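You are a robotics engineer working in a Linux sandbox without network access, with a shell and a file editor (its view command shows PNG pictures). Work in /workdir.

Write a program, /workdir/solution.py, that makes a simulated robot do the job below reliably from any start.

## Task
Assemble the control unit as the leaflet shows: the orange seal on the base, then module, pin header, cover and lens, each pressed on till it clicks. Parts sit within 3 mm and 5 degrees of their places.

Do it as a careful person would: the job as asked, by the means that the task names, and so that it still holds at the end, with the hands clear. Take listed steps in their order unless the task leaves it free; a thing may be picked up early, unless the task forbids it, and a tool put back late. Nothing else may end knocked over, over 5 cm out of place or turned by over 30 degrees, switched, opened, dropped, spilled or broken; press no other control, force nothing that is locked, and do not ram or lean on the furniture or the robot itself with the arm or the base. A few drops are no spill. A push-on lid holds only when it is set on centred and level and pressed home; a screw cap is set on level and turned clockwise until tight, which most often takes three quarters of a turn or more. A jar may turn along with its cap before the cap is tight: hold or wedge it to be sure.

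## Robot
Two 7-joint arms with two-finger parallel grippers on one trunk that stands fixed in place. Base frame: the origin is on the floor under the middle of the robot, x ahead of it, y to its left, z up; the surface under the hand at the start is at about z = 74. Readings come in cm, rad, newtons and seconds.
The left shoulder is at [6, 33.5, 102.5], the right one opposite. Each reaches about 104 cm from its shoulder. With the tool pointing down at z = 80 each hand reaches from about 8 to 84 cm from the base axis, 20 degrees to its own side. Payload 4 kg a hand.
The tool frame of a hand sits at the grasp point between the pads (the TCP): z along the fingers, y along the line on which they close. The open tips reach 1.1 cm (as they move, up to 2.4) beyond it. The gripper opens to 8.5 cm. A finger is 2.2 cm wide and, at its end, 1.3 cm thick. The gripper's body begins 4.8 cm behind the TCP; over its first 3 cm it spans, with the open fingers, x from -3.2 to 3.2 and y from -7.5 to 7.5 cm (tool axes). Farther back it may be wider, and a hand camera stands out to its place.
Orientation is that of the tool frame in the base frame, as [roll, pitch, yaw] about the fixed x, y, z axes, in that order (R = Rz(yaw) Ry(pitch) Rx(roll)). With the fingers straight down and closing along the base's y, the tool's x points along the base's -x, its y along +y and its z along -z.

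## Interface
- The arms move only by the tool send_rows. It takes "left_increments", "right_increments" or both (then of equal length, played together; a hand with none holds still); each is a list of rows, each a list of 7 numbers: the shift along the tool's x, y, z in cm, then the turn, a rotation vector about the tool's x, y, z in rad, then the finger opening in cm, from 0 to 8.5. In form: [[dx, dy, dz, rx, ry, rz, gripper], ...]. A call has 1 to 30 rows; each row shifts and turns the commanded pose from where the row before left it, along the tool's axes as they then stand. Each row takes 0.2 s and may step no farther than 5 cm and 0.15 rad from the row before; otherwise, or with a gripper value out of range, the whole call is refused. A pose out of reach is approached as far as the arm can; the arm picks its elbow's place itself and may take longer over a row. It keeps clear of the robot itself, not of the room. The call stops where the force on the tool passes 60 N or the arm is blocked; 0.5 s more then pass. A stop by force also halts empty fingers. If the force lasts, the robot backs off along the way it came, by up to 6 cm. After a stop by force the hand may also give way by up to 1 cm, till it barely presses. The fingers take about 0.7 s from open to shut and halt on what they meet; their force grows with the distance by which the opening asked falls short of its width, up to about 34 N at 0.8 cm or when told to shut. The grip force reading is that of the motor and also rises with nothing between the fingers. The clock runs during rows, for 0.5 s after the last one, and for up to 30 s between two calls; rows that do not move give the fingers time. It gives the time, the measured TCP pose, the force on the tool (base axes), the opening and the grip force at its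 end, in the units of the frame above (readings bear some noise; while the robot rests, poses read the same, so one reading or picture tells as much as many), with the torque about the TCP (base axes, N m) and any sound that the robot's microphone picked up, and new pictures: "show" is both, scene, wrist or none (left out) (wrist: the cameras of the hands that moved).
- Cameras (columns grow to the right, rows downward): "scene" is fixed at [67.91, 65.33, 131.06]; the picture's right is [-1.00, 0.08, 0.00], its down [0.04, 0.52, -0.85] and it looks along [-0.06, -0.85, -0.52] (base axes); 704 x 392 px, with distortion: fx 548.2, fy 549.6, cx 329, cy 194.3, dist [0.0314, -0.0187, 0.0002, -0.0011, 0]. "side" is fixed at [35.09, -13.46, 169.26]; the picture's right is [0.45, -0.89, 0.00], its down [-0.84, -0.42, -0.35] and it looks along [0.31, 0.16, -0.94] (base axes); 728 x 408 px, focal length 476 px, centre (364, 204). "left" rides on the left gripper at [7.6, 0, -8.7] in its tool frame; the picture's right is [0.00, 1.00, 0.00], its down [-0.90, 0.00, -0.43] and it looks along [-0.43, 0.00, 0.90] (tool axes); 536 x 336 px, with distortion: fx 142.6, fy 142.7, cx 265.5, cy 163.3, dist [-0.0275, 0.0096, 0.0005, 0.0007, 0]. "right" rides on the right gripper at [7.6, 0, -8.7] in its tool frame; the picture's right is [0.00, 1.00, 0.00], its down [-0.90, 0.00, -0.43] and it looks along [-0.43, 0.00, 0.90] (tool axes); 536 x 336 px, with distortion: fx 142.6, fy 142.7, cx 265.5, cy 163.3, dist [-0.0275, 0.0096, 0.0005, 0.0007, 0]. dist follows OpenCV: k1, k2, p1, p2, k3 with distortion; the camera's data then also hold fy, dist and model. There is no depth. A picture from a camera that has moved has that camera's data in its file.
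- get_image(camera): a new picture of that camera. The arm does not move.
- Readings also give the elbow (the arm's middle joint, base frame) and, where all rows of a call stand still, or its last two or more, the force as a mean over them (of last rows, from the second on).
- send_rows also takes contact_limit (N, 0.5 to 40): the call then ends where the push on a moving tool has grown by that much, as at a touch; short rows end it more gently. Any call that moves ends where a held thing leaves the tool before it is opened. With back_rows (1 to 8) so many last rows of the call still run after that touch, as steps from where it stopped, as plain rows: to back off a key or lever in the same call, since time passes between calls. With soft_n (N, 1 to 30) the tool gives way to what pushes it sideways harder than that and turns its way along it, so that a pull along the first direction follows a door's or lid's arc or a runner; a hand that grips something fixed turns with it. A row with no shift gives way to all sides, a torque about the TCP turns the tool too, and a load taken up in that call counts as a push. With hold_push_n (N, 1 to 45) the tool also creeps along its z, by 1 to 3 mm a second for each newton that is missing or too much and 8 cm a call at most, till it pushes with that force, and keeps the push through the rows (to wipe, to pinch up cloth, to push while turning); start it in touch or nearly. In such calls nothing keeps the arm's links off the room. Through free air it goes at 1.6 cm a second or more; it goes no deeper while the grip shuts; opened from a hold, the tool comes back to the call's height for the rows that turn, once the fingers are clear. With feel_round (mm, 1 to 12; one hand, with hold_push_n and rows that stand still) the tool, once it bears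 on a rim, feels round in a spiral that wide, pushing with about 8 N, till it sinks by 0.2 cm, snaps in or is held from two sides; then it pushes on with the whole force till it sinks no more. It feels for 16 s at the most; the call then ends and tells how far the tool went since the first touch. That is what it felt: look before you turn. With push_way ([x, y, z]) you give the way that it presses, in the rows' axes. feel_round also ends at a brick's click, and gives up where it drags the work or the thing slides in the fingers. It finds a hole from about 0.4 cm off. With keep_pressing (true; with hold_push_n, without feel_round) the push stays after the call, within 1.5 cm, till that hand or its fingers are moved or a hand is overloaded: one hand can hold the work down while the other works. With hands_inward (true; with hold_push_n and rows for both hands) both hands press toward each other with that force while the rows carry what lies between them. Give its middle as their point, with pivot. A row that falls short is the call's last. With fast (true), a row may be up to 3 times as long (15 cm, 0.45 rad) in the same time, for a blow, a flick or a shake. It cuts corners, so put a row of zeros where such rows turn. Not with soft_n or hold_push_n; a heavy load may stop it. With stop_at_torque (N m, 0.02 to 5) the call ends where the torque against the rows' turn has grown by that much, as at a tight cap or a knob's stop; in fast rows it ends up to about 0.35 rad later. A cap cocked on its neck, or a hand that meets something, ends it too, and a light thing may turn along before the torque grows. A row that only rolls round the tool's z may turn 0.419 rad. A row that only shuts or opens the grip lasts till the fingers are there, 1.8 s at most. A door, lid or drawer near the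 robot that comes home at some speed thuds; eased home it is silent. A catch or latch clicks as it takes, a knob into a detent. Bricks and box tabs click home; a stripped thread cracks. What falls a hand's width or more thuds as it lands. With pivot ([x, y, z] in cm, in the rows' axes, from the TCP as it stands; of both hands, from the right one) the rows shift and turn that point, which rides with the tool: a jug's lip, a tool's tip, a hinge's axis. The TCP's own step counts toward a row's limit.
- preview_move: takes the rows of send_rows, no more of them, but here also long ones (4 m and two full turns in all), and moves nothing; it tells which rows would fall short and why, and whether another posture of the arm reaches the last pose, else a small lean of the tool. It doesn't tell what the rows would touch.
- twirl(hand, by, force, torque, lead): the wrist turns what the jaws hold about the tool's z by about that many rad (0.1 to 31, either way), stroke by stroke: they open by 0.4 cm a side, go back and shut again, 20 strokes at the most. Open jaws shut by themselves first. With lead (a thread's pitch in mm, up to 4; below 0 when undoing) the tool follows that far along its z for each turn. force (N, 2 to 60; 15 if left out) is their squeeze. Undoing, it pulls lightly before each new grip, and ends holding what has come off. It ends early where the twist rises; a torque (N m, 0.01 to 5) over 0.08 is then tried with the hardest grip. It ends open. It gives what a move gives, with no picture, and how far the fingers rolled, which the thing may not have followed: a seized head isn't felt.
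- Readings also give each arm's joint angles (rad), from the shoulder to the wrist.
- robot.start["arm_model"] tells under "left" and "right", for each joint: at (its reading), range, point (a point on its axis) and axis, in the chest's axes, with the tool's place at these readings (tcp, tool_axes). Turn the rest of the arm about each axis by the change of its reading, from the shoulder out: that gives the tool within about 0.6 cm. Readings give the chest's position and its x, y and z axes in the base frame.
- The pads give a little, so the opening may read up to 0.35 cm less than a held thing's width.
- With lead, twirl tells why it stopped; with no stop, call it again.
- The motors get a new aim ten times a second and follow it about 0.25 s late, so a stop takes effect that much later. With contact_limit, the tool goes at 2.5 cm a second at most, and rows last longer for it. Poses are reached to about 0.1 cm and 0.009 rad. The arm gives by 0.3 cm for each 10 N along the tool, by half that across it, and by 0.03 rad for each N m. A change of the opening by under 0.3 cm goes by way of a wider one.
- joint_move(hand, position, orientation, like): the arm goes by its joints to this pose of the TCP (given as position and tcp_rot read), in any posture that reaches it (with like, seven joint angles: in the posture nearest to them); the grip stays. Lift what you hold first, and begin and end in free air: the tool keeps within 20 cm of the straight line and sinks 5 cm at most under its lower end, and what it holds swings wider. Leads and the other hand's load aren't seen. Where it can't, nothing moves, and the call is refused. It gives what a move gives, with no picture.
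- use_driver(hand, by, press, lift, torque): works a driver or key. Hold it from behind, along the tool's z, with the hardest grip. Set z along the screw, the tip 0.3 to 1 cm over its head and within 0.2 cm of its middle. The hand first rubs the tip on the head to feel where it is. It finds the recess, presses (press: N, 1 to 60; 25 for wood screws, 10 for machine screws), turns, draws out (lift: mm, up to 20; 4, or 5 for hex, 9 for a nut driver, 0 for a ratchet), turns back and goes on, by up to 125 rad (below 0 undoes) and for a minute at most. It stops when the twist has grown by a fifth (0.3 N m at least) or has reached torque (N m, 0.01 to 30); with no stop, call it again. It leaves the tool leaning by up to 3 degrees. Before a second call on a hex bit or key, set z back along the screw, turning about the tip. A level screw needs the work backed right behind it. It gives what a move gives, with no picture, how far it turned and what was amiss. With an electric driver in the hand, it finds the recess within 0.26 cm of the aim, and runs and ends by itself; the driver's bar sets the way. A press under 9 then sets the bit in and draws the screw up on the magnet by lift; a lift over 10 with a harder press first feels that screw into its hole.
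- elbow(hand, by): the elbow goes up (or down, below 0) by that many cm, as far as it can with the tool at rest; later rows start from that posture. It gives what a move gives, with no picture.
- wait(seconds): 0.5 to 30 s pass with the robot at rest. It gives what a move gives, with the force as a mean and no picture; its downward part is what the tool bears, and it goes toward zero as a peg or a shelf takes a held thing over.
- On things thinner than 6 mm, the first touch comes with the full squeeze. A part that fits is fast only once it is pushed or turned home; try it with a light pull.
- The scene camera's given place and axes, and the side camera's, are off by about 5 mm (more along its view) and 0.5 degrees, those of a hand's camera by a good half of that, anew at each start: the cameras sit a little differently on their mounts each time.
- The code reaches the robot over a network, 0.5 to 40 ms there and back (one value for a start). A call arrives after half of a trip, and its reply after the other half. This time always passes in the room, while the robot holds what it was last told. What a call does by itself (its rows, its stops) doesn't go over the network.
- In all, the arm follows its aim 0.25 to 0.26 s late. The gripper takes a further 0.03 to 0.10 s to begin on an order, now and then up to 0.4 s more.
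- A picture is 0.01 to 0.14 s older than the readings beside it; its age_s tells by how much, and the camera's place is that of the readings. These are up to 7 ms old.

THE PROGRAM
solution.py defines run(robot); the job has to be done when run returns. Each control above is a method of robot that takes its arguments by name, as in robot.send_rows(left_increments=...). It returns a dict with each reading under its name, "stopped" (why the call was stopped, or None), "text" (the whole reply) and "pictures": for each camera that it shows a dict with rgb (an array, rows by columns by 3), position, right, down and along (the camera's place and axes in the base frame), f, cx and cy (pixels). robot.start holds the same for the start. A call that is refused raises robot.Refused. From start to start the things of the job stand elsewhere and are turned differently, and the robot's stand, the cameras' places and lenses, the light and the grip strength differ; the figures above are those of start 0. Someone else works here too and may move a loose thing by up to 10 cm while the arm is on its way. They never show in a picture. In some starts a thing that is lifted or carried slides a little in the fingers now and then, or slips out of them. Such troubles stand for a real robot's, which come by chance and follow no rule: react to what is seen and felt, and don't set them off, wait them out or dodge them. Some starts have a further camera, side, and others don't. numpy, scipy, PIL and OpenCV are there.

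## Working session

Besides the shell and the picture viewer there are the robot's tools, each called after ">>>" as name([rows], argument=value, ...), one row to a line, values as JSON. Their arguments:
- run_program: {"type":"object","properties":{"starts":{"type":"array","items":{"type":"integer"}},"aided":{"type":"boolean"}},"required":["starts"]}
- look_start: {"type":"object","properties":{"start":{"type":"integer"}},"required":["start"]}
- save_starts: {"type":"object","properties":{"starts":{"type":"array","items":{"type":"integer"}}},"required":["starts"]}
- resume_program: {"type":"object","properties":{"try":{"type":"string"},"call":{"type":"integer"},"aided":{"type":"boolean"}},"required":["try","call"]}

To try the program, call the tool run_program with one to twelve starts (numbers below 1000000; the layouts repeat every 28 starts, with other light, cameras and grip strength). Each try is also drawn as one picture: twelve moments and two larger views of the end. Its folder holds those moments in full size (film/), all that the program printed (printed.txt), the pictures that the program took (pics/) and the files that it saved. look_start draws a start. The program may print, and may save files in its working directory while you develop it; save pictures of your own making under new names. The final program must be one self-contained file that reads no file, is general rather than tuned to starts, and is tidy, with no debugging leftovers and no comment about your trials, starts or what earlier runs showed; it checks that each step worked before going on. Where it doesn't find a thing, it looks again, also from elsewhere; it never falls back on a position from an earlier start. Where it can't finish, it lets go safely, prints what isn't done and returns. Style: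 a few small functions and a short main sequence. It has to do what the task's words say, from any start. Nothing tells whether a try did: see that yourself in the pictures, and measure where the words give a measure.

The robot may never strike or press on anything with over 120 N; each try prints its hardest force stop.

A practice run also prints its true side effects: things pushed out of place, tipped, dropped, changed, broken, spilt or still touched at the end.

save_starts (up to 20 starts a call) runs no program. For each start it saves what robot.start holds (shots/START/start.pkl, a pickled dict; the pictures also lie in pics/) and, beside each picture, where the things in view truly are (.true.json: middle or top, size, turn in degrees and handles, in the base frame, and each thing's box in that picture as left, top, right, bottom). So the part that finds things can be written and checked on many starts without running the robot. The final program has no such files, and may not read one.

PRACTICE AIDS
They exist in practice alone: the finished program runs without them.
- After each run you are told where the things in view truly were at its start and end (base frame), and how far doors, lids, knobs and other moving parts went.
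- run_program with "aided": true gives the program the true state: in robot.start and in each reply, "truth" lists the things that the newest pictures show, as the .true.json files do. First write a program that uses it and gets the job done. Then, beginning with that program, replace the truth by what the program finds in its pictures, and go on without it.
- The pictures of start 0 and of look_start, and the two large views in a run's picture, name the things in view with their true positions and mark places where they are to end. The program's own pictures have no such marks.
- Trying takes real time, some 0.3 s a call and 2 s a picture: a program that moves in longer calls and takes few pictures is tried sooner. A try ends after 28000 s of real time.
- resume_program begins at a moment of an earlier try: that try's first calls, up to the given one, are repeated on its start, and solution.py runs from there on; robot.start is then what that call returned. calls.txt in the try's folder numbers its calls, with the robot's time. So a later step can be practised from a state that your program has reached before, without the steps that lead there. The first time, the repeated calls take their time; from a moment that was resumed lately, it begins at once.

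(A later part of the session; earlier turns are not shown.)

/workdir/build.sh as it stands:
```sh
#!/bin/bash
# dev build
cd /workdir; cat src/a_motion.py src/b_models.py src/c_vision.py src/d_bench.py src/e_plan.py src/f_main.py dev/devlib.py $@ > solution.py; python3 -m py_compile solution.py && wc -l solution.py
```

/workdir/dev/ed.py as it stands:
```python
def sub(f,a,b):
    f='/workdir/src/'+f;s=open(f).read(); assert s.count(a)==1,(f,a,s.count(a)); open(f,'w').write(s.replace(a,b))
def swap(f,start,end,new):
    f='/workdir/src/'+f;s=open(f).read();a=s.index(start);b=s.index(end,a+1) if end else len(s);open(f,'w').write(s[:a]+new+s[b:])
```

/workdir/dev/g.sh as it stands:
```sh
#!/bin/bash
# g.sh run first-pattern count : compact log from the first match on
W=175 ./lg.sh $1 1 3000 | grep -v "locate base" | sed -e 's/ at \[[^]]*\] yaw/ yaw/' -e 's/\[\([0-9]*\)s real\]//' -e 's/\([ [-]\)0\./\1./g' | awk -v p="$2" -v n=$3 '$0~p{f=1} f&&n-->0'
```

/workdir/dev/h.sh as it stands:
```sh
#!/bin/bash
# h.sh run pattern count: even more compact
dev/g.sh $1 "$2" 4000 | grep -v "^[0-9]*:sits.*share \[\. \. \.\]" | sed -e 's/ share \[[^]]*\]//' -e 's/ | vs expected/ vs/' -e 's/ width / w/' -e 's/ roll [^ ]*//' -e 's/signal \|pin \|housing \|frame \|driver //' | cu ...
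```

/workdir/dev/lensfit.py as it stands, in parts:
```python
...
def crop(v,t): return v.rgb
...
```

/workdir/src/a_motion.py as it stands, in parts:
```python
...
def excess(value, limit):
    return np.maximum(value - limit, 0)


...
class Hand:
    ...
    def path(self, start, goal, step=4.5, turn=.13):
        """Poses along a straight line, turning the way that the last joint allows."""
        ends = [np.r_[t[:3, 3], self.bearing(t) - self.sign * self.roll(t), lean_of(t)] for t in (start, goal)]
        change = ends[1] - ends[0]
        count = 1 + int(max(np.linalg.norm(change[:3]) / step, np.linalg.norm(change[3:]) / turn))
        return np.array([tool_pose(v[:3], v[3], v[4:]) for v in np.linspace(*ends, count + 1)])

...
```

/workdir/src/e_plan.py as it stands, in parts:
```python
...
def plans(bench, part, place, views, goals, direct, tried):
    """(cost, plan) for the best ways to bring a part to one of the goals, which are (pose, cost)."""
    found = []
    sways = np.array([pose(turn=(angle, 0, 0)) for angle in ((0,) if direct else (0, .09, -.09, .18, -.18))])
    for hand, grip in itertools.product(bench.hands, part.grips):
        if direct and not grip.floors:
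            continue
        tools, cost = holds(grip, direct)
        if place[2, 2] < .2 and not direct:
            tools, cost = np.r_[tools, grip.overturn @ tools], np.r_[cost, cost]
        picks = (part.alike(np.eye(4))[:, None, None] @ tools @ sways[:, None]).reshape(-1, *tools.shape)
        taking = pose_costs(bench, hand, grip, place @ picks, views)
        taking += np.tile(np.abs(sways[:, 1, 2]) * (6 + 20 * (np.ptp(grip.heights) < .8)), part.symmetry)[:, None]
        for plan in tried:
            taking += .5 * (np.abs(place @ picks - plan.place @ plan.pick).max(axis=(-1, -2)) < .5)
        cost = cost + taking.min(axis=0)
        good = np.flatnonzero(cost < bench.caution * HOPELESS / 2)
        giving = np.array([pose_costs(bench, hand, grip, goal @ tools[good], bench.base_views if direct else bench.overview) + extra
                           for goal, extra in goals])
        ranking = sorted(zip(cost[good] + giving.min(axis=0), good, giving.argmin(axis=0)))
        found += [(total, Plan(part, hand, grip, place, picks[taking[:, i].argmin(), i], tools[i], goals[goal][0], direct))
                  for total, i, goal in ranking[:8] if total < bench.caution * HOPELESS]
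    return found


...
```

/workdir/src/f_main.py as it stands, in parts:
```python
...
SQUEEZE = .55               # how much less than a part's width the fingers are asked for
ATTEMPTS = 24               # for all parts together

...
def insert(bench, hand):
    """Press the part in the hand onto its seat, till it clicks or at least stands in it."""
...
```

>>> run_program(starts=[1011,1012,1013,1014,1015,1016,1017,1018,1019,1020,1021,1022], aided=true)

```text
start 1011: the program ran to its end; ended at 1009 s after 646 calls; force stops 0; side effects: none; picture: runs/026_start1011/film.png
truly, at the start (base frame, cm): housing base middle [45.8, -23.9, 74.7], turned 1.0 degrees; frame seal middle [49.8, 25.7, 74.2], turned 60.0 degrees; driver module middle [49.0, 2.2, 74.8], turned -27.0 degrees; pin header middle [50.4, -4.5, 75.8], turned -6.0 degrees; housing cover middle [57.8, -11.4, 75.5], turned 158.0 degrees; signal lens middle [69.7, -25.7, 74.8], turned 97.0 degrees; lens stand middle [64.5, -24.0, 74.6], turned -90.0 degrees
truly, at the end (base frame, cm): housing base middle [46.0, -23.5, 74.7], turned 2.0 degrees; frame seal middle [45.9, -23.5, 74.7], turned 1.0 degrees; driver module middle [44.8, -23.6, 76.0], turned 2.0 degrees; pin header middle [48.7, -23.5, 76.8], turned 1.0 degrees; housing cover middle [46.0, -23.5, 76.4], turned 1.0 degrees; signal lens middle [44.5, -23.5, 78.2], turned 81.0 degrees; lens stand middle [64.5, -24.0, 74.6], turned -90.0 degrees
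Trying again: the header has slipped out of the fingers.
Trying again: something is in the way to the header.
Trying again: something is in the way to the header.
Trying again: something is in the way to the header.
Trying again: the header has slipped out of the fingers.
Trying again: something is in the way to the header.
The control unit is assembled.

start 1012: the program ran to its end; ended at 482 s after 322 calls; force stops 0; side effects: none; picture: runs/026_start1012/film.png
truly, at the start (base frame, cm): housing base middle [71.0, -6.4, 74.7], turned -118.0 degrees; frame seal middle [57.7, 26.0, 74.2], turned -121.0 degrees; driver module middle [72.2, 5.0, 75.3], turned -10.0 degrees; pin header middle [58.2, -1.5, 75.8], turned 111.0 degrees; housing cover middle [54.5, -28.5, 75.5], turned -47.0 degrees; signal lens middle [57.8, -17.1, 74.8], turned -1.0 degrees; seal rest middle [56.5, 8.0, 74.5], turned -90.0 degrees; header stand middle [68.5, 9.0, 74.6], turned -90.0 degrees; lens stand middle [69.5, -29.0, 74.6], turned -90.0 degrees
truly, at the end (base frame, cm): housing base middle [71.0, -6.0, 74.7], turned -118.0 degrees; frame seal middle [71.0, -6.0, 74.7], turned -118.0 degrees; driver module middle [71.5, -5.0, 76.0], turned -118.0 degrees; pin header middle [69.7, -8.4, 76.8], turned 63.0 degrees; housing cover middle [71.0, -6.0, 76.4], turned -117.0 degrees; signal lens middle [71.6, -4.7, 78.2], turned 57.0 degrees; lens stand middle [69.5, -29.0, 74.6], turned -90.0 degrees
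The control unit is assembled.

start 1013: the program ran to its end; ended at 930 s after 596 calls; force stops 0; side effects: none; picture: runs/026_start1013/film.png
truly, at the start (base frame, cm): housing base middle [49.5, -6.7, 74.7], turned -93.0 degrees; frame seal middle [65.2, 20.4, 74.9], turned 131.0 degrees; driver module middle [64.3, -0.2, 74.8], turned 85.0 degrees; pin header middle [73.3, -5.3, 75.8], turned 83.0 degrees; housing cover middle [55.4, -29.9, 75.5], turned -94.0 degrees; signal lens middle [59.7, -1.7, 74.8], turned 159.0 degrees; lens stand middle [69.5, -19.0, 74.6], turned -90.0 degrees
truly, at the end (base frame, cm): housing base middle [49.0, -6.9, 74.7], turned -91.0 degrees; frame seal middle [49.0, -7.0, 74.7], turned 89.0 degrees; driver module middle [49.0, -5.7, 76.0], turned -91.0 degrees; pin header middle [48.9, -9.6, 76.8], turned -91.0 degrees; housing cover middle [49.0, -6.9, 76.4], turned -91.0 degrees; signal lens middle [49.0, -5.4, 78.2], turned 142.0 degrees; seal rest middle [56.5, 18.0, 74.5], turned -90.0 degrees
Trying again: the module has slipped out of the fingers.
Trying again: the module has slipped out of the fingers.
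Trying again: the lens has slipped out of the fingers.
Trying again: something is in the way to the lens.
The control unit is assembled.

start 1014: the program ran to its end; ended at 484 s after 331 calls; force stops 0; side effects: none; picture: runs/026_start1014/film.png
truly, at the start (base frame, cm): housing base middle [57.9, -5.2, 74.7], turned 177.0 degrees; frame seal middle [58.7, 23.6, 74.2], turned 163.0 degrees; driver module middle [49.3, 11.3, 74.8], turned 91.0 degrees; pin header middle [67.7, -13.2, 75.8], turned -87.0 degrees; housing cover middle [75.3, -4.2, 75.5], turned -133.0 degrees; signal lens middle [54.0, -16.3, 74.8], turned -62.0 degrees; seal rest middle [56.5, 13.0, 74.5], turned -90.0 degrees; header stand middle [68.5, 14.0, 74.6], turned -90.0 degrees; lens stand middle [69.5, -24.0, 74.6], turned -90.0 degrees
truly, at the end (base frame, cm): housing base middle [58.3, -5.3, 74.7], turned 178.0 degrees; frame seal middle [58.2, -5.3, 74.7], turned -2.0 degrees; driver module middle [59.5, -5.3, 76.0], turned 179.0 degrees; pin header middle [55.6, -5.2, 76.8], turned -2.0 degrees; housing cover middle [58.3, -5.3, 76.4], turned 179.0 degrees; signal lens middle [59.8, -5.3, 78.2], turned 115.0 degrees
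The control unit is assembled.

start 1015: the program ran to its end; ended at 517 s after 342 calls; force stops 0; side effects: none; picture: runs/026_start1015/film.png
truly, at the start (base frame, cm): housing base middle [54.6, 8.3, 74.7], turned -11.0 degrees; frame seal middle [69.1, 2.8, 74.2], turned -127.0 degrees; driver module middle [49.3, 18.9, 74.8], turned -135.0 degrees; pin header middle [61.4, -6.9, 75.8], turned 123.0 degrees; housing cover middle [51.4, -18.8, 75.5], turned 37.0 degrees; signal lens middle [59.6, -1.1, 74.8], turned 87.0 degrees; seal rest middle [56.5, 18.0, 74.5], turned -90.0 degrees; header stand middle [68.5, 19.0, 74.6], turned -90.0 degrees; lens stand middle [69.5, -19.0, 74.6], turned -90.0 degrees
truly, at the end (base frame, cm): housing base middle [54.8, 7.7, 74.7], turned -11.0 degrees; frame seal middle [54.8, 7.7, 74.7], turned 169.0 degrees; driver module middle [53.6, 7.9, 76.0], turned -11.0 degrees; pin header middle [57.4, 7.2, 76.8], turned 169.0 degrees; housing cover middle [54.8, 7.7, 76.4], turned -11.0 degrees; signal lens middle [53.3, 8.0, 78.2], turned 71.0 degrees; seal rest middle [56.5, 18.0, 74.5], turned -90.0 degrees
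The control unit is assembled.

start 1016: the program ran to its end; ended at 804 s after 526 calls; force stops 0; side effects: none; picture: runs/026_start1016/film.png
truly, at the start (base frame, cm): housing base middle [58.6, -24.5, 74.7], turned 10.0 degrees; frame seal middle [60.3, 13.6, 75.1], turned -36.0 degrees; driver module middle [61.3, 28.8, 74.8], turned -139.0 degrees; pin header middle [60.9, -7.8, 75.8], turned -112.0 degrees; housing cover middle [67.5, -5.4, 75.5], turned -99.0 degrees; signal lens middle [74.2, -3.9, 74.8], turned 152.0 degrees; seal rest middle [56.6, 14.5, 74.5], turned -92.0 degrees; header stand middle [73.5, 14.0, 74.6], turned -90.0 degrees; lens stand middle [74.5, -24.0, 74.6], turned -90.0 degrees
truly, at the end (base frame, cm): housing base middle [58.6, -24.1, 74.7], turned 11.0 degrees; frame seal middle [58.6, -24.1, 74.7], turned 12.0 degrees; pin header middle [61.3, -23.6, 76.8], turned -169.0 degrees; housing cover middle [58.6, -24.1, 76.4], turned 11.0 degrees; signal lens middle [57.1, -24.4, 78.2], turned 111.0 degrees
Trying again: the lens has slipped out of the fingers.
Trying again: the lens has slipped out of the fingers.
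The control unit is assembled.

start 1017: the program ran to its end; ended at 555 s after 375 calls; force stops 0; side effects: none; picture: runs/026_start1017/film.png
truly, at the start (base frame, cm): housing base middle [52.9, 10.5, 74.7], turned -59.0 degrees; frame seal middle [53.1, 24.8, 74.2], turned -80.0 degrees; driver module middle [64.6, 7.3, 74.8], turned 107.0 degrees; pin header middle [72.9, 40.8, 75.8], turned 112.0 degrees; housing cover middle [77.9, 1.8, 75.5], turned 17.0 degrees; signal lens middle [56.7, -3.8, 74.8], turned -3.0 degrees; seal rest middle [61.5, 28.0, 74.5], turned -90.0 degrees; lens stand middle [74.5, -9.0, 74.6], turned -90.0 degrees; header stand middle [73.5, 29.0, 74.6], turned -90.0 degrees
truly, at the end (base frame, cm): housing base middle [54.7, 5.6, 74.7], turned -59.0 degrees; frame seal middle [54.7, 5.6, 74.7], turned -59.0 degrees; driver module middle [54.1, 6.6, 76.0], turned -59.0 degrees; pin header middle [56.1, 3.3, 76.8], turned 121.0 degrees; housing cover middle [54.7, 5.6, 76.4], turned -59.0 degrees; signal lens middle [53.9, 6.9, 78.2], turned -73.0 degrees; seal rest middle [61.5, 28.0, 74.5], turned -90.0 degrees; header stand middle [73.5, 29.0, 74.6], turned -90.0 degrees
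The control unit is assembled.

start 1018: the program ran to its end; ended at 473 s after 325 calls; force stops 0; side effects: none; picture: runs/026_start1018/film.png
truly, at the start (base frame, cm): housing base middle [66.5, -1.0, 74.7], turned 166.0 degrees; frame seal middle [53.0, -8.9, 74.2], turned -48.0 degrees; driver module middle [61.7, 28.5, 74.8], turned -174.0 degrees; pin header middle [58.9, 21.3, 75.8], turned 171.0 degrees; housing cover middle [55.8, -24.2, 75.5], turned 168.0 degrees; signal lens middle [61.8, -35.7, 74.8], turned 137.0 degrees; seal rest middle [56.5, 13.0, 74.5], turned -90.0 degrees; header stand middle [68.5, 14.0, 74.6], turned -90.0 degrees; lens stand middle [69.5, -24.0, 74.6], turned -90.0 degrees
truly, at the end (base frame, cm): housing base middle [66.5, -1.3, 74.7], turned 167.0 degrees; frame seal middle [66.6, -1.2, 74.7], turned -13.0 degrees; driver module middle [67.7, -1.6, 76.0], turned 166.0 degrees; pin header middle [63.9, -0.7, 76.8], turned -14.0 degrees; housing cover middle [66.5, -1.3, 76.4], turned 167.0 degrees; signal lens middle [68.0, -1.6, 78.2], turned -57.0 degrees
The control unit is assembled.

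start 1019: the program ran to its end; ended at 502 s after 345 calls; force stops 0; side effects: none; picture: runs/026_start1019/film.png
truly, at the start (base frame, cm): housing base middle [61.0, 3.6, 74.7], turned -174.0 degrees; frame seal middle [47.7, 7.1, 74.2], turned 118.0 degrees; driver module middle [46.8, 29.6, 74.8], turned -44.0 degrees; pin header middle [69.2, 39.5, 75.8], turned -53.0 degrees; housing cover middle [59.3, -7.0, 75.5], turned 95.0 degrees; signal lens middle [64.1, 15.5, 74.8], turned -63.0 degrees; seal rest middle [56.5, 28.0, 74.5], turned -90.0 degrees; header stand middle [68.5, 29.0, 74.6], turned -90.0 degrees; lens stand middle [69.5, -9.0, 74.6], turned -90.0 degrees
truly, at the end (base frame, cm): housing base middle [61.6, 3.4, 74.7], turned -172.0 degrees; frame seal middle [61.5, 3.4, 74.7], turned 8.0 degrees; driver module middle [62.7, 3.6, 76.0], turned -172.0 degrees; pin header middle [58.9, 3.1, 76.8], turned 7.0 degrees; housing cover middle [61.6, 3.4, 76.4], turned -173.0 degrees; signal lens middle [63.0, 3.6, 78.2], turned 127.0 degrees; seal rest middle [56.5, 28.0, 74.5], turned -90.0 degrees; brass stem middle [68.5, -80.5, 77.3], turned -90.0 degrees; header stand middle [68.5, 29.0, 74.6], turned -90.0 degrees; brass stem middle [68.5, -85.5, 77.3], turned -90.0 degrees; stem stand middle [65.5, -88.0, 74.9], turned -90.0 degrees
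The control unit is assembled.

start 1020: the program ran to its end; ended at 505 s after 351 calls; force stops 0; side effects: none; picture: runs/026_start1020/film.png
truly, at the start (base frame, cm): housing base middle [65.7, -7.7, 74.7], turned 5.0 degrees; frame seal middle [62.3, -17.2, 74.2], turned -157.0 degrees; driver module middle [72.1, 12.1, 75.4], turned 32.0 degrees; pin header middle [76.2, 0.1, 75.8], turned -173.0 degrees; housing cover middle [51.0, -2.3, 75.5], turned -140.0 degrees; signal lens middle [62.7, -34.9, 74.8], turned -161.0 degrees; lens stand middle [69.5, -29.0, 74.6], turned -90.0 degrees; seal rest middle [56.5, 8.0, 74.5], turned -90.0 degrees; header stand middle [68.9, 12.3, 74.6], turned -109.0 degrees; control unit leaflet middle [92.2, -15.4, 87.3], turned -89.0 degrees
truly, at the end (base frame, cm): housing base middle [66.0, -7.8, 74.7], turned 4.0 degrees; frame seal middle [66.0, -7.8, 74.7], turned -176.0 degrees; driver module middle [64.8, -7.9, 76.0], turned 4.0 degrees; pin header middle [68.7, -7.6, 76.8], turned -176.0 degrees; housing cover middle [66.0, -7.8, 76.4], turned 4.0 degrees; signal lens middle [64.5, -7.9, 78.2], turned -168.0 degrees; lens stand middle [69.5, -29.0, 74.6], turned -90.0 degrees
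Trying again: the seal has slipped out of the fingers.
The control unit is assembled.

start 1021: the program ran to its end; ended at 586 s after 412 calls; force stops 0; side effects: none; picture: runs/026_start1021/film.png
truly, at the start (base frame, cm): housing base middle [57.6, -7.2, 74.7], turned 12.0 degrees; frame seal middle [52.7, -21.2, 74.2], turned 76.0 degrees; driver module middle [70.3, 23.1, 74.8], turned -179.0 degrees; pin header middle [70.0, 1.6, 74.7], turned 93.0 degrees; housing cover middle [60.5, -34.7, 75.5], turned -140.0 degrees; signal lens middle [50.8, 5.8, 74.8], turned -143.0 degrees; seal rest middle [51.5, 13.0, 74.5], turned -90.0 degrees; header stand middle [68.3, 11.2, 74.6], turned -84.0 degrees; lens stand middle [64.5, -24.0, 74.6], turned -90.0 degrees
truly, at the end (base frame, cm): housing base middle [57.5, -7.0, 74.7], turned 12.0 degrees; frame seal middle [57.6, -7.0, 74.7], turned 12.0 degrees; driver module middle [56.3, -7.2, 76.0], turned 12.0 degrees; pin header middle [60.2, -6.4, 76.8], turned -168.0 degrees; housing cover middle [57.5, -7.0, 76.4], turned 12.0 degrees; signal lens middle [56.1, -7.3, 78.2], turned -134.0 degrees; lens stand middle [64.5, -24.0, 74.6], turned -90.0 degrees
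Trying again: the header does not go home.
The control unit is assembled.

start 1022: the program ran to its end; ended at 650 s after 446 calls; force stops 0; side effects: none; picture: runs/026_start1022/film.png
truly, at the start (base frame, cm): housing base middle [63.0, -12.4, 74.7], turned 151.0 degrees; frame seal middle [60.5, 22.9, 74.2], turned -171.0 degrees; driver module middle [74.3, -13.9, 74.8], turned -116.0 degrees; pin header middle [48.4, -0.1, 75.8], turned -25.0 degrees; housing cover middle [58.1, -32.2, 75.5], turned -143.0 degrees; signal lens middle [57.5, -25.1, 74.8], turned 19.0 degrees; seal rest middle [56.5, 13.0, 74.5], turned -90.0 degrees; header stand middle [68.5, 14.0, 74.6], turned -90.0 degrees; lens stand middle [69.5, -24.0, 74.6], turned -90.0 degrees
truly, at the end (base frame, cm): housing base middle [62.6, -12.6, 74.7], turned 151.0 degrees; frame seal middle [62.6, -12.6, 74.7], turned -29.0 degrees; driver module middle [63.7, -13.1, 76.0], turned 151.0 degrees; pin header middle [60.3, -11.3, 76.8], turned -29.0 degrees; housing cover middle [62.6, -12.6, 76.4], turned 151.0 degrees; signal lens middle [63.9, -13.3, 78.2], turned 168.0 degrees
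Trying again: the seal has slipped out of the fingers.
Trying again: something is in the way to the seal.
The control unit is assembled.
```

```bash
cd /workdir && python3 dev/brief.py 026_start1011 026_start1013 026_start1016 026_start1021 026_start1022; W=140 dev/h.sh 026_start1011 'header\|touch' 60 2>/dev/null | awk -F: '$1>20' | head -50
```

```text
== 026_start1011
seal c.19 l w5.8 L0/0 | -1,2 s-1 t0 y-1 p-0 sits [-.02 .04 .08] [.2 -.8 -.3]
module c.00 l w3.2 L8/0 | -0,1 s0 t1 y0 SNAP p0
header c.00 r w1.4 L0/0 <header slip>
header c2.09 r w1.4 L28/62 <something is in way to header>
header c2.57 r w1.4 L20/70 <something is in way to header>
header c2.59 r w1.4 L28/62 <something is in way to header>
header c3.07 r w1.4 L20/70 <header slip>
header c3.87 l w2.8 L20/70 OOR OOR OOR OOR <something is in way to header> OOR
header c5.68 r w2.8 L28/62 RELAY p3
header c.00 r w1.4 L0/0 | 1,0 s4 t1 y0 SNAP p4
cover c.19 r w5.5 L0/0 | 1,1 s-0 t0 y0 SNAP p0
lens c.11 r w1.3 L6/6 | -1,2 s0 t4 y-11 SNAP p1
== 026_start1013
seal c.22 l w5.8 L9/0 | -1,-0 s-0 t1 y0 p1 sits [.07 -.06 .02] [1.1 -.1 -.1]
module c.64 l w4.6 L8/0 <module slip>
module c.00 l w3.2 L8/0 <module slip> sits [-.01 -.08 .26] [-3.5 1.2 -.8] SNAP p0
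header c.31 r w1.4 L12/12 | 1,2 s-0 t0 y1 SNAP p0
cover c.19 r w5.5 L0/0 | 0,0 s3 t1 y0 SNAP p3
lens c.11 l w1.3 L0/0 <lens slip>
lens c5.67 l w1.7 L30/0 RELAY <something is in way to lens>
lens c6.30 r w1.3 L25/65 RELAY p0
lens c2.45 l w1.3 L17/70 | -1,1 s-1 t5 y-7 SNAP p0
== 026_start1016
seal c2.17 l w5.8 L16/25 | 0,0 s-1 t1 y1 p2 | 0,1 s4 t0 y0 p3 sits [-.04 .05 .05] [-.5 -1.1 .1]
module c2.03 l w3.2 L33/25 | -2,1 s6 t10 y0 SNAP p4
header c.00 r w1.4 L0/0 | -0,1 s0 t1 y0 SNAP p-1
cover c1.25 l w5.5 L42/42 | 0,1 s0 t0 y0 SNAP p1
lens c.20 r w1.3 L12/12 <lens slip>
lens c6.51 l w1.3 L25/65 RELAY p1
lens c2.68 l w1.3 L19/70 <lens slip>
lens c3.23 r w1.3 L20/70 | -1,0 s0 t1 y8 SNAP p1
== 026_start1021
seal c.11 r w5.8 L0/0 | 0,0 s-1 t1 y0 p0 sits [.04 -.09 .06] [1.7 -1.2 .]
module c.02 l w3.2 L8/0 | -0,0 s0 t0 y0 SNAP p-0
header c2.05 r w2.8 L65/25 | 5,-1 s1 t2 y0 p5 | 3,-1 s5 t0 y0 p8 | 4,-0 s4 t0 y0 p8 <header does not go home>
header c2.09 l w1.4 L28/62 | 1,1 s1 t0 y0 SNAP p-0
cover c1.04 r w5.5 L0/0 | 1,-1 s3 t0 y0 SNAP p4
lens c.11 l w1.3 L0/0 | -2,1 s1 t1 y4 SNAP p1
== 026_start1022
seal c.95 l w5.8 L6/6 <seal slip>
seal c.95 r w5.8 L0/6 <something is in way to seal>
seal c1.42 l w5.8 L7/0 | 1,2 s-0 t1 y-1 p0 sits [.01 .02 -.] [.1 .9 .]
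module c.54 r w3.2 L4/12 | 2,0 s0 t1 y0 SNAP p0
header c.00 r w2.8 L0/0 | -1,1 s2 t0 y0 SNAP p2
cover c.19 r w5.5 L0/0 | 3,-1 s-0 t1 y0 SNAP p1
lens c.11 r w1.3 L0/0 | 1,0 s0 t1 y-13 SNAP p1
21: truly off [-.01 .12] slid .01 tilt 1 yaw 0
22: > left 255s [44.55 -23.63 78.02] heard: snap
23: pushed [-.01 .03 -.] 5.1 1 None
24: moved module [44.6, -23.6, 77.2] -> [44.6, -23.6, 76.0] 1.0 0
25:locate header r #30 yaw -6 tilt .4 | err [.1 .05 -.06] yaw 0 true tilt 0
26:PLAN header cost .00 right w1.4 hold [. . 4.37] lean 0/0 direct True 
27:hover header r #31 yaw -6 tilt .6 | err [.08 .06 -.05] yaw 0 true tilt 0
28: took 1.42 [.02 .03 .01] [-.1 -.9 .1] 16.5
29: > right 303s [48.68 -17.75 84.58] row 9: the held thing left the tool
30:SETBACK the header has slipped out of the fingers
31: moved header [50.4, -4.5, 75.8] -> [50.2, -11.2, 75.4] 76.0 90
34:locate header r #37 yaw -89 tilt 170.6 | err [-1.94 -10.37 -.97] yaw 15 true tilt 90
35:locate header r #40 yaw 77 tilt 88.4 | err [.19 .04 -.04] yaw 1 true tilt 90
36:PLAN header cost 2.09 right w1.4 hold [. 1.54 4.06] lean 28/62 direct True 
37:hover header r #41 yaw 76 tilt 95.1 | err [.2 .04 -.13] yaw 0 true tilt 90
38: > right 360s [54.01 -11.98 79.29] row 4: touch
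39: > right 365s [54.23 -12.22 79.3] row 5: touch
40:SETBACK something is in the way to the header
43:locate header r #47 yaw 76 tilt 88.9 | err [.18 .05 -.03] yaw 0 true tilt 90
44:PLAN header cost 2.57 right w1.4 hold [. 2.08 3.81] lean 20/70 direct True 
45:hover header r #48 yaw 76 tilt 89.3 | err [.18 .05 -.] yaw 0 true tilt 90
46: > right 412s [52.97 -11.85 79.28] row 5: touch
47: > right 419s [52.73 -11.76 78.55] row 7: touch
48:SETBACK something is in the way to the header
51:locate header r #54 yaw 76 tilt 89.0 | err [.18 .04 -.03] yaw -0 true tilt 90
52:PLAN header cost 2.59 right w1.4 hold [. 1.54 4.06] lean 28/62 direct True 
53:hover header r #55 yaw 76 tilt 93.3 | err [.18 .04 -.09] yaw -0 true tilt 90
54: > right 460s [54. -12.06 79.28] row 4: touch
55: > right 465s [54.15 -12.11 79.32] row 5: touch
56:SETBACK something is in the way to the header
59:locate header r #61 yaw 76 tilt 88.9 | err [.17 .04 -.04] yaw -0 true tilt 90
60:PLAN header cost 3.07 right w1.4 hold [. 2.08 3.81] lean 20/70 direct True 
61:hover header r #62 yaw 76 tilt 89.1 | err [.17 .04 -.01] yaw -0 true tilt 90
62: took 1.36 [-.04 -.04 -.] [-.4 .2 -.3] 17.4
63: > right 523s [51.06 -18.49 84.55] row 12: the held thing left the tool
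64:SETBACK the header has slipped out of the fingers
65: moved header [50.2, -11.2, 75.4] -> [50.2, -9.6, 74.7] 20.0 90
68:locate header r #68 yaw -178 tilt 156.9 | err [-2.82 -13.57 .73] yaw -18 true tilt 90
69:locate header r #71 yaw -100 tilt 89.8 | err [.08 .02 -.07] yaw 60 true tilt 90
70:PLAN header cost 3.87 left w2.8 hold [2.03 . 2.84] lean 20/70 direct True 
71:hover header l #81 yaw 163 tilt 96.4 | err [-.01 .06 -.17] yaw -37 true tilt 90
72: > left 644s [52.19 -9.97 80.54] left hand out of reach, approached as far as the arm can: row 2 (row 2: joint 4 at its end (1 is at the 
73: > left 647s [52.32 -9.94 81.36] left hand out of reach, approached as far as the arm can: row 3 (row 3: joint 4 at its end (1 is at the 
74: > left 650s [52.22 -9.93 81.3] left hand out of reach, approached as far as the arm can: row 1 (row 1: joint 4 at its end (1 is at the s
75: > left 653s [52.45 -9.8 82.11] left hand out of reach, approached as far as the arm can: row 3 (row 3: joint 4 at its end (1 is at the s
```

```bash
cd /workdir && grep get_image runs/025_start1011/calls.txt | awk '$2>140 && $2<720 {printf "%s:%d ", $1, $2}'; echo; python3 - <<'E'
from PIL import Image, ImageDraw
import glob
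R='runs/025_start1011/'
ims=[Image.open(R+'film/'+n) for n in ['03_176s.png','04_261s.png','05_404s.png','06_558s.png']]
print(ims[0].size)
W=Image.new('RGB',(1280,320))
for i,im in enumerate(ims):
    s=im.size[0]/704
    W.paste(im.crop([int(v*s) for v in (270,220,410,360)]).resize((320,320),Image.LANCZOS),(320*i,0))
W.save('pics/m.png')
E
```

```text
91:167 94:172 97:176 101:193 104:197 107:202 111:210 114:216 117:220 121:229 124:236 127:239 132:251 160:283 163:287 166:292 170:307 173:312 176:316 180:325 183:331 186:335 190:344 193:350 196:354 201:368 226:400 229:404 232:409 236:421 239:426 242:430 246:439 249:445 252:449 256:459 259:465 262:468 267:480 287:506 290:511 293:515 297:529 300:534 303:538 307:542 335:576 338:581 341:585 345:599 348:603 351:608 355:616 390:653 393:658 396:662 400:675 403:679 406:683 410:692 413:698 416:702 420:713 423:719 
(640, 400)
```

View /workdir/pics/m.png

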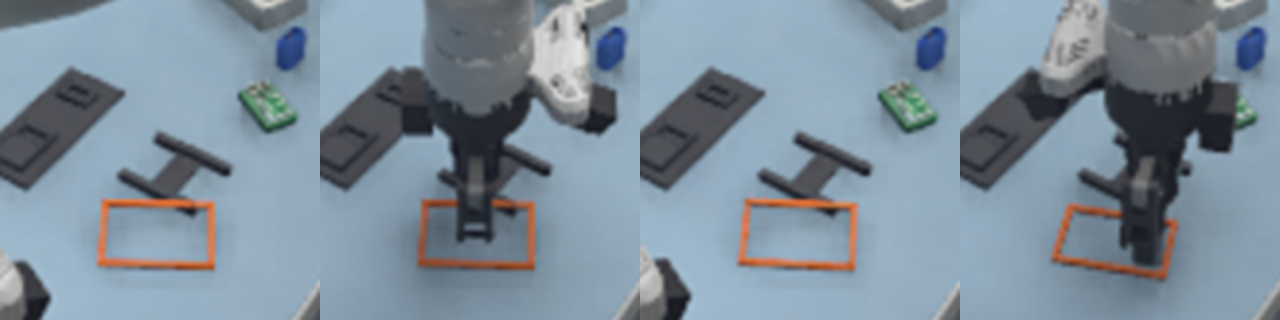

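```bash
cd /workdir && python3 - <<'E'
import sys; sys.path.insert(0,'dev')
from ed import *
sub('e_plan.py','''            taking += .5 * (np.abs(place @ picks - plan.place @ plan.pick).max(axis=(-1, -2)) < .5)
''','''            taking += excess(1, np.abs(place @ picks - plan.place @ plan.pick).max(axis=(-1, -2)) / 3) * (.3 if plan.taken else 1)
''')
sub('f_main.py','ATTEMPTS = 24 ','ATTEMPTS = 32 ')
E
./build.sh
cat > dev/short.py <<'E'
import sys,glob,subprocess,re
# only the parts with trouble
for d in sorted(glob.glob(f'/workdir/runs/{sys.argv[1]}_start*')):
    run=d.split('/')[-1]
    out=subprocess.run(['python3','/workdir/dev/brief.py',run],capture_output=True,text=True).stdout.splitlines()[1:]
    names=[l.split()[0] for l in out]
    bad=[l for l,n in zip(out,names) if names.count(n)>1 and any('<' in k and 'slip' not in k or k.count('|')>1 or 'OOR' in k or 'CRASH' in k for k,m in zip(out,names) if m==n) or l.count('|')>1 or 'OOR' in l or 'CRASH' in l]
    if bad: print('==',run); print('\n'.join(re.sub(r' sits \[.*?\] \[.*?\]',' sits',l).replace('something is in way to','blocked') for l in bad))
E
```

```text
1278 solution.py
```

>>> run_program(starts=[1023,1024,1025,1026,1027,1028,1029,1030,1031,1032,1033,1034], aided=true)

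```text
start 1023: the program ran to its end; ended at 481 s after 321 calls; force stops 0; side effects: none; picture: runs/027_start1023/film.png
truly, at the start (base frame, cm): housing base middle [57.3, -5.2, 74.7], turned 135.0 degrees; frame seal middle [48.6, 18.2, 74.2], turned -151.0 degrees; driver module middle [69.7, 19.8, 75.3], turned -13.0 degrees; pin header middle [60.2, 30.6, 75.8], turned -127.0 degrees; housing cover middle [60.5, 10.9, 75.5], turned -123.0 degrees; signal lens middle [57.3, -15.2, 74.8], turned 164.0 degrees; seal rest middle [56.5, 23.0, 74.5], turned -90.0 degrees; lens stand middle [69.5, -14.0, 74.6], turned -90.0 degrees; header stand middle [72.7, 19.3, 74.6], turned -95.0 degrees
truly, at the end (base frame, cm): housing base middle [57.0, -5.3, 74.7], turned 136.0 degrees; frame seal middle [57.0, -5.3, 74.7], turned 135.0 degrees; driver module middle [57.8, -6.2, 76.0], turned 136.0 degrees; pin header middle [55.0, -3.4, 76.8], turned 135.0 degrees; housing cover middle [57.0, -5.3, 76.4], turned 136.0 degrees; signal lens middle [58.0, -6.4, 78.2], turned -78.0 degrees; seal rest middle [56.5, 23.0, 74.5], turned -90.0 degrees; brass stem middle [68.5, -85.5, 77.3], turned -90.0 degrees
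The control unit is assembled.

start 1024: the program ran to its end; ended at 454 s after 323 calls; force stops 0; side effects: none; picture: runs/027_start1024/film.png
truly, at the start (base frame, cm): housing base middle [60.6, -2.6, 74.7], turned -179.0 degrees; frame seal middle [78.2, -7.2, 74.2], turned -34.0 degrees; driver module middle [53.9, 7.5, 74.8], turned 68.0 degrees; pin header middle [77.7, -17.8, 75.8], turned -86.0 degrees; housing cover middle [62.7, -12.8, 75.5], turned 162.0 degrees; signal lens middle [70.8, 0.8, 74.8], turned 112.0 degrees; seal rest middle [61.5, 13.0, 74.5], turned -90.0 degrees; header stand middle [73.5, 14.0, 74.6], turned -90.0 degrees; lens stand middle [74.5, -24.0, 74.6], turned -90.0 degrees
truly, at the end (base frame, cm): housing base middle [60.6, -2.2, 74.7], turned 180.0 degrees; frame seal middle [60.6, -2.2, 74.7], turned 0.0 degrees; driver module middle [61.8, -2.2, 76.0], turned 180.0 degrees; pin header middle [57.9, -2.1, 76.8], turned 0.0 degrees; housing cover middle [60.6, -2.2, 76.4], turned -180.0 degrees; signal lens middle [62.1, -2.1, 78.2], turned -5.0 degrees
The control unit is assembled.

start 1025: the program ran to its end; ended at 805 s after 532 calls; force stops 0; side effects: none; picture: runs/027_start1025/film.png
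truly, at the start (base frame, cm): housing base middle [59.2, -11.7, 74.7], turned 46.0 degrees; frame seal middle [61.4, 35.3, 74.2], turned 44.0 degrees; driver module middle [74.7, 2.6, 74.8], turned -130.0 degrees; pin header middle [75.4, 19.0, 75.8], turned 118.0 degrees; housing cover middle [59.3, 2.1, 75.5], turned -69.0 degrees; signal lens middle [44.4, 2.0, 74.8], turned 62.0 degrees; seal rest middle [56.5, 23.0, 74.5], turned -90.0 degrees; header stand middle [68.5, 24.0, 74.6], turned -90.0 degrees; lens stand middle [69.5, -14.0, 74.6], turned -90.0 degrees
truly, at the end (base frame, cm): housing base middle [58.9, -11.8, 74.7], turned 45.0 degrees; frame seal middle [58.9, -11.8, 74.7], turned 46.0 degrees; driver module middle [58.1, -12.6, 76.0], turned 46.0 degrees; pin header middle [60.8, -9.8, 76.8], turned 46.0 degrees; housing cover middle [58.9, -11.8, 76.4], turned 45.0 degrees; signal lens middle [57.9, -12.8, 78.2], turned 94.0 degrees; seal rest middle [56.5, 23.0, 74.5], turned -90.0 degrees; brass stem middle [68.5, -85.5, 77.3], turned -90.0 degrees; header stand middle [68.5, 24.0, 74.6], turned -90.0 degrees
Trying again: the seal has slipped out of the fingers.
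Trying again: the seal has slipped out of the fingers.
The control unit is assembled.

start 1026: the program ran to its end; ended at 710 s after 466 calls; force stops 0; side effects: none; picture: runs/027_start1026/film.png
truly, at the start (base frame, cm): housing base middle [70.1, 2.5, 74.7], turned 1.0 degrees; frame seal middle [54.5, 6.8, 74.2], turned 84.0 degrees; driver module middle [61.5, 35.4, 74.8], turned 70.0 degrees; pin header middle [54.7, 38.2, 75.8], turned 0.0 degrees; housing cover middle [57.1, -6.8, 75.5], turned 142.0 degrees; signal lens middle [66.5, -19.9, 74.8], turned 163.0 degrees; seal rest middle [61.5, 23.0, 74.5], turned -90.0 degrees; lens stand middle [74.5, -14.0, 74.6], turned -90.0 degrees; header stand middle [73.5, 24.0, 74.6], turned -90.0 degrees
truly, at the end (base frame, cm): housing base middle [69.6, 2.7, 74.7], turned 1.0 degrees; frame seal middle [69.6, 2.6, 74.7], turned -179.0 degrees; driver module middle [68.4, 2.7, 76.0], turned 1.0 degrees; pin header middle [72.3, 2.7, 76.8], turned 0.0 degrees; housing cover middle [69.6, 2.7, 76.4], turned 0.0 degrees; signal lens middle [68.1, 2.7, 78.2], turned 112.0 degrees; seal rest middle [61.5, 23.0, 74.5], turned -90.0 degrees
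Trying again: the lens has slipped out of the fingers.
The control unit is assembled.

start 1027: the program ran to its end; ended at 441 s after 305 calls; force stops 0; side effects: none; picture: runs/027_start1027/film.png
truly, at the start (base frame, cm): housing base middle [66.2, 0.8, 74.7], turned 90.0 degrees; frame seal middle [61.0, 27.6, 75.0], turned -107.0 degrees; driver module middle [72.8, 25.1, 75.7], turned -105.0 degrees; pin header middle [72.1, 4.8, 75.8], turned -172.0 degrees; housing cover middle [55.0, 12.1, 75.5], turned -81.0 degrees; signal lens middle [75.4, 1.5, 74.8], turned -115.0 degrees; seal rest middle [61.5, 23.0, 74.5], turned -90.0 degrees; header stand middle [73.4, 24.0, 74.6], turned -87.0 degrees; lens stand middle [74.5, -14.0, 74.6], turned -90.0 degrees
truly, at the end (base frame, cm): housing base middle [66.1, 1.5, 74.7], turned 91.0 degrees; frame seal middle [66.2, 1.5, 74.7], turned 91.0 degrees; driver module middle [66.1, 0.3, 76.0], turned 91.0 degrees; pin header middle [66.1, 4.2, 76.8], turned 90.0 degrees; housing cover middle [66.1, 1.5, 76.4], turned 91.0 degrees; signal lens middle [66.1, 0.0, 78.2], turned 170.0 degrees; seal rest middle [61.5, 23.0, 74.5], turned -90.0 degrees
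The control unit is assembled.

start 1028: the program ran to its end; ended at 562 s after 373 calls; force stops 0; side effects: none; picture: runs/027_start1028/film.png
truly, at the start (base frame, cm): housing base middle [61.6, -2.6, 74.7], turned 168.0 degrees; frame seal middle [48.6, -4.7, 74.2], turned -104.0 degrees; driver module middle [76.8, -7.1, 74.8], turned -76.0 degrees; pin header middle [54.7, 5.9, 75.8], turned 141.0 degrees; housing cover middle [60.7, -15.0, 75.5], turned -39.0 degrees; signal lens middle [58.9, -29.0, 74.8], turned -116.0 degrees; seal rest middle [56.5, 13.0, 74.5], turned -90.0 degrees; lens stand middle [69.5, -24.0, 74.6], turned -90.0 degrees; header stand middle [68.5, 14.0, 74.6], turned -90.0 degrees
truly, at the end (base frame, cm): housing base middle [62.2, -2.7, 74.7], turned 168.0 degrees; frame seal middle [62.1, -2.7, 74.7], turned -12.0 degrees; driver module middle [63.4, -2.9, 76.0], turned 168.0 degrees; pin header middle [59.5, -2.1, 76.8], turned 169.0 degrees; housing cover middle [62.2, -2.7, 76.4], turned 168.0 degrees; signal lens middle [63.7, -3.0, 78.2], turned 52.0 degrees
Trying again: the fingers missed the seal.
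The control unit is assembled.

start 1029: the program ran to its end; ended at 771 s after 511 calls; force stops 0; side effects: none; picture: runs/027_start1029/film.png
truly, at the start (base frame, cm): housing base middle [53.3, -9.3, 74.7], turned -107.0 degrees; frame seal middle [58.8, 5.5, 74.2], turned 145.0 degrees; driver module middle [78.4, -4.0, 74.8], turned -114.0 degrees; pin header middle [67.8, 30.3, 75.8], turned -161.0 degrees; housing cover middle [66.3, -15.6, 75.5], turned -100.0 degrees; signal lens middle [70.0, 2.2, 74.8], turned 82.0 degrees; seal rest middle [61.5, 18.0, 74.5], turned -90.0 degrees; header stand middle [73.5, 19.0, 74.6], turned -90.0 degrees; lens stand middle [74.5, -19.0, 74.6], turned -90.0 degrees
truly, at the end (base frame, cm): housing base middle [53.2, -9.3, 74.7], turned -107.0 degrees; frame seal middle [53.2, -9.3, 74.7], turned 73.0 degrees; driver module middle [53.5, -8.2, 76.0], turned -107.0 degrees; pin header middle [52.4, -11.9, 76.8], turned 73.0 degrees; housing cover middle [53.2, -9.3, 76.4], turned -106.0 degrees; signal lens middle [53.6, -7.9, 78.2], turned 127.0 degrees
Trying again: the seal has slipped out of the fingers.
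Trying again: the seal has slipped out of the fingers.
Trying again: the seal has slipped out of the fingers.
The control unit is assembled.

start 1030: the program ran to its end; ended at 461 s after 311 calls; force stops 0; side effects: none; picture: runs/027_start1030/film.png
truly, at the start (base frame, cm): housing base middle [63.5, 1.9, 74.7], turned 176.0 degrees; frame seal middle [62.5, 21.1, 74.7], turned 117.0 degrees; driver module middle [73.3, -11.5, 74.8], turned -74.0 degrees; pin header middle [78.6, 32.3, 75.8], turned 179.0 degrees; housing cover middle [67.4, -22.1, 75.5], turned 162.0 degrees; signal lens middle [68.4, -4.5, 74.8], turned 42.0 degrees; seal rest middle [64.3, 14.2, 74.5], turned -71.0 degrees; header stand middle [78.5, 14.0, 74.6], turned -90.0 degrees; lens stand middle [79.5, -24.0, 74.6], turned -90.0 degrees
truly, at the end (base frame, cm): housing base middle [63.6, 2.1, 74.7], turned 175.0 degrees; frame seal middle [63.6, 2.1, 74.7], turned 175.0 degrees; driver module middle [64.8, 2.0, 76.0], turned 175.0 degrees; pin header middle [60.9, 2.3, 76.8], turned 175.0 degrees; housing cover middle [63.6, 2.1, 76.4], turned 175.0 degrees; signal lens middle [65.1, 2.0, 78.2], turned 114.0 degrees
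The control unit is assembled.

start 1031: the program ran to its end; ended at 731 s after 475 calls; force stops 0; side effects: none; picture: runs/027_start1031/film.png
truly, at the start (base frame, cm): housing base middle [66.9, -15.5, 74.7], turned 80.0 degrees; frame seal middle [77.8, 36.2, 74.2], turned -172.0 degrees; driver module middle [58.5, 11.4, 74.8], turned -178.0 degrees; pin header middle [82.8, -0.2, 75.8], turned -152.0 degrees; housing cover middle [61.7, 2.6, 75.5], turned 32.0 degrees; signal lens middle [75.4, -22.5, 74.8], turned 12.0 degrees; seal rest middle [66.5, 23.0, 74.5], turned -90.0 degrees
truly, at the end (base frame, cm): housing base middle [66.9, -15.2, 74.7], turned 80.0 degrees; frame seal middle [66.8, -15.2, 74.7], turned 80.0 degrees; driver module middle [66.7, -16.4, 76.0], turned 81.0 degrees; pin header middle [67.3, -12.6, 76.8], turned -99.0 degrees; housing cover middle [66.9, -15.2, 76.4], turned 80.0 degrees; signal lens middle [66.6, -16.7, 78.2], turned -22.0 degrees; seal rest middle [66.5, 23.0, 74.5], turned -90.0 degrees
Trying again: the module has slipped out of the fingers.
The control unit is assembled.

start 1032: the program ran to its end; ended at 693 s after 474 calls; force stops 0; side effects: none; picture: runs/027_start1032/film.png
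truly, at the start (base frame, cm): housing base middle [61.6, -21.9, 74.7], turned -86.0 degrees; frame seal middle [54.2, 2.3, 74.2], turned -43.0 degrees; driver module middle [47.7, 23.7, 75.2], turned 134.0 degrees; pin header middle [66.1, 15.9, 76.4], turned -87.0 degrees; housing cover middle [67.8, -0.8, 75.5], turned 33.0 degrees; signal lens middle [64.2, -10.5, 74.8], turned -60.0 degrees; seal rest middle [52.4, 25.3, 74.5], turned -121.0 degrees; header stand middle [68.3, 14.9, 74.6], turned -121.0 degrees; lens stand middle [69.5, -14.0, 74.6], turned -90.0 degrees
truly, at the end (base frame, cm): housing base middle [61.4, -21.7, 74.7], turned -87.0 degrees; frame seal middle [61.4, -21.7, 74.7], turned 93.0 degrees; driver module middle [61.4, -20.5, 76.0], turned -88.0 degrees; pin header middle [61.6, -24.4, 76.8], turned -86.0 degrees; housing cover middle [61.4, -21.7, 76.4], turned -87.0 degrees; signal lens middle [61.3, -20.2, 78.2], turned -164.0 degrees; seal rest middle [52.4, 25.3, 74.5], turned -121.0 degrees; brass stem middle [68.5, -85.5, 77.3], turned -90.0 degrees
Trying again: the seal has slipped out of the fingers.
Trying again: the seal has slipped out of the fingers.
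Trying again: the module has slipped out of the fingers.
The control unit is assembled.

start 1033: the program ran to its end; ended at 533 s after 348 calls; force stops 0; side effects: none; picture: runs/027_start1033/film.png
truly, at the start (base frame, cm): housing base middle [56.1, -8.8, 74.7], turned -84.0 degrees; frame seal middle [65.9, 11.5, 74.2], turned 87.0 degrees; driver module middle [62.6, 35.5, 74.8], turned -158.0 degrees; pin header middle [58.3, 5.7, 75.8], turned -64.0 degrees; housing cover middle [63.8, -23.5, 75.5], turned 96.0 degrees; signal lens middle [74.6, 8.4, 74.8], turned -176.0 degrees; seal rest middle [61.5, 23.0, 74.5], turned -90.0 degrees; header stand middle [73.5, 24.0, 74.6], turned -90.0 degrees; lens stand middle [74.5, -14.0, 74.6], turned -90.0 degrees
truly, at the end (base frame, cm): housing base middle [56.3, -9.3, 74.7], turned -83.0 degrees; frame seal middle [56.3, -9.3, 74.7], turned 97.0 degrees; driver module middle [56.1, -8.1, 76.0], turned -83.0 degrees; pin header middle [56.6, -12.0, 76.8], turned 96.0 degrees; housing cover middle [56.3, -9.3, 76.4], turned -84.0 degrees; signal lens middle [56.1, -7.8, 78.2], turned 9.0 degrees; seal rest middle [61.5, 23.0, 74.5], turned -90.0 degrees
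The control unit is assembled.

start 1034: the program ran to its end; ended at 629 s after 413 calls; force stops 0; side effects: none; picture: runs/027_start1034/film.png
truly, at the start (base frame, cm): housing base middle [73.5, -13.8, 74.7], turned 33.0 degrees; frame seal middle [65.8, 31.2, 74.2], turned 139.0 degrees; driver module middle [56.3, 1.4, 74.8], turned -131.0 degrees; pin header middle [82.0, 5.7, 75.8], turned 143.0 degrees; housing cover middle [64.0, -32.7, 75.5], turned -94.0 degrees; signal lens middle [75.9, -5.0, 74.8], turned -84.0 degrees; seal rest middle [61.5, 13.0, 74.5], turned -90.0 degrees; header stand middle [73.5, 14.0, 74.6], turned -90.0 degrees; lens stand middle [74.5, -24.0, 74.6], turned -90.0 degrees
truly, at the end (base frame, cm): housing base middle [73.3, -14.1, 74.7], turned 33.0 degrees; frame seal middle [73.2, -14.1, 74.7], turned -148.0 degrees; driver module middle [72.2, -14.8, 76.0], turned 32.0 degrees; pin header middle [75.5, -12.7, 76.8], turned 32.0 degrees; housing cover middle [73.3, -14.1, 76.4], turned 33.0 degrees; signal lens middle [72.0, -14.9, 78.2], turned -140.0 degrees
The control unit is assembled.
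```

```bash
cd /workdir; python3 dev/short.py 027; W=150 dev/h.sh 027_start1028 'seal\|took' 9 2>/dev/null; for r in runs/02[67]*; do python3 dev/brief.py ${r#runs/}; done | grep -v == | awk '{n[$1]++} /slip>/{s[$1]++} END{for(k in n) print k, n[k], s[k]+0}'
```

```text
== 027_start1028
seal c.11 l w5.8 L0/0 <fingers missed seal>
seal c.11 l w5.8 L0/0 | -1,-0 s-0 t1 y0 p1 sits
== 027_start1033
header c.00 l w1.4 L0/0 | 2,3 s0 t1 y1 p4 | 0,2 s-0 t0 y1 p4 sits SNAP p-0
5:locate seal r #15 yaw 76 tilt .3 | err [.02 -.08 -.02] yaw 0 true tilt 0
6:PLAN seal cost .11 left w5.8 hold [. . 1.99] lean 0/0 direct True 
7:hover seal l #19 yaw 76 tilt .3 | err [.07 -.01 -.06] yaw 0 true tilt 0
8: took 5.26 [.05 .03 -.12] [-.5 -.8 2.4] 1.7
9:SETBACK the fingers missed the seal
10: moved seal [48.6, -4.7, 74.2] -> [47.1, 3.8, 74.2] -100.0 0
13:locate seal r #25 yaw -101 tilt 7.8 | err [-1.61 -8.19 .34] yaw -1 true tilt 0
14:locate seal l #28 yaw 80 tilt .2 | err [.1 -.01 -.01] yaw 0 true tilt 0
15:PLAN seal cost .11 left w5.8 hold [. . 1.99] lean 0/0 direct True 
module 28 4
lens 32 4
seal 35 9
cover 24 0
header 32 2
```

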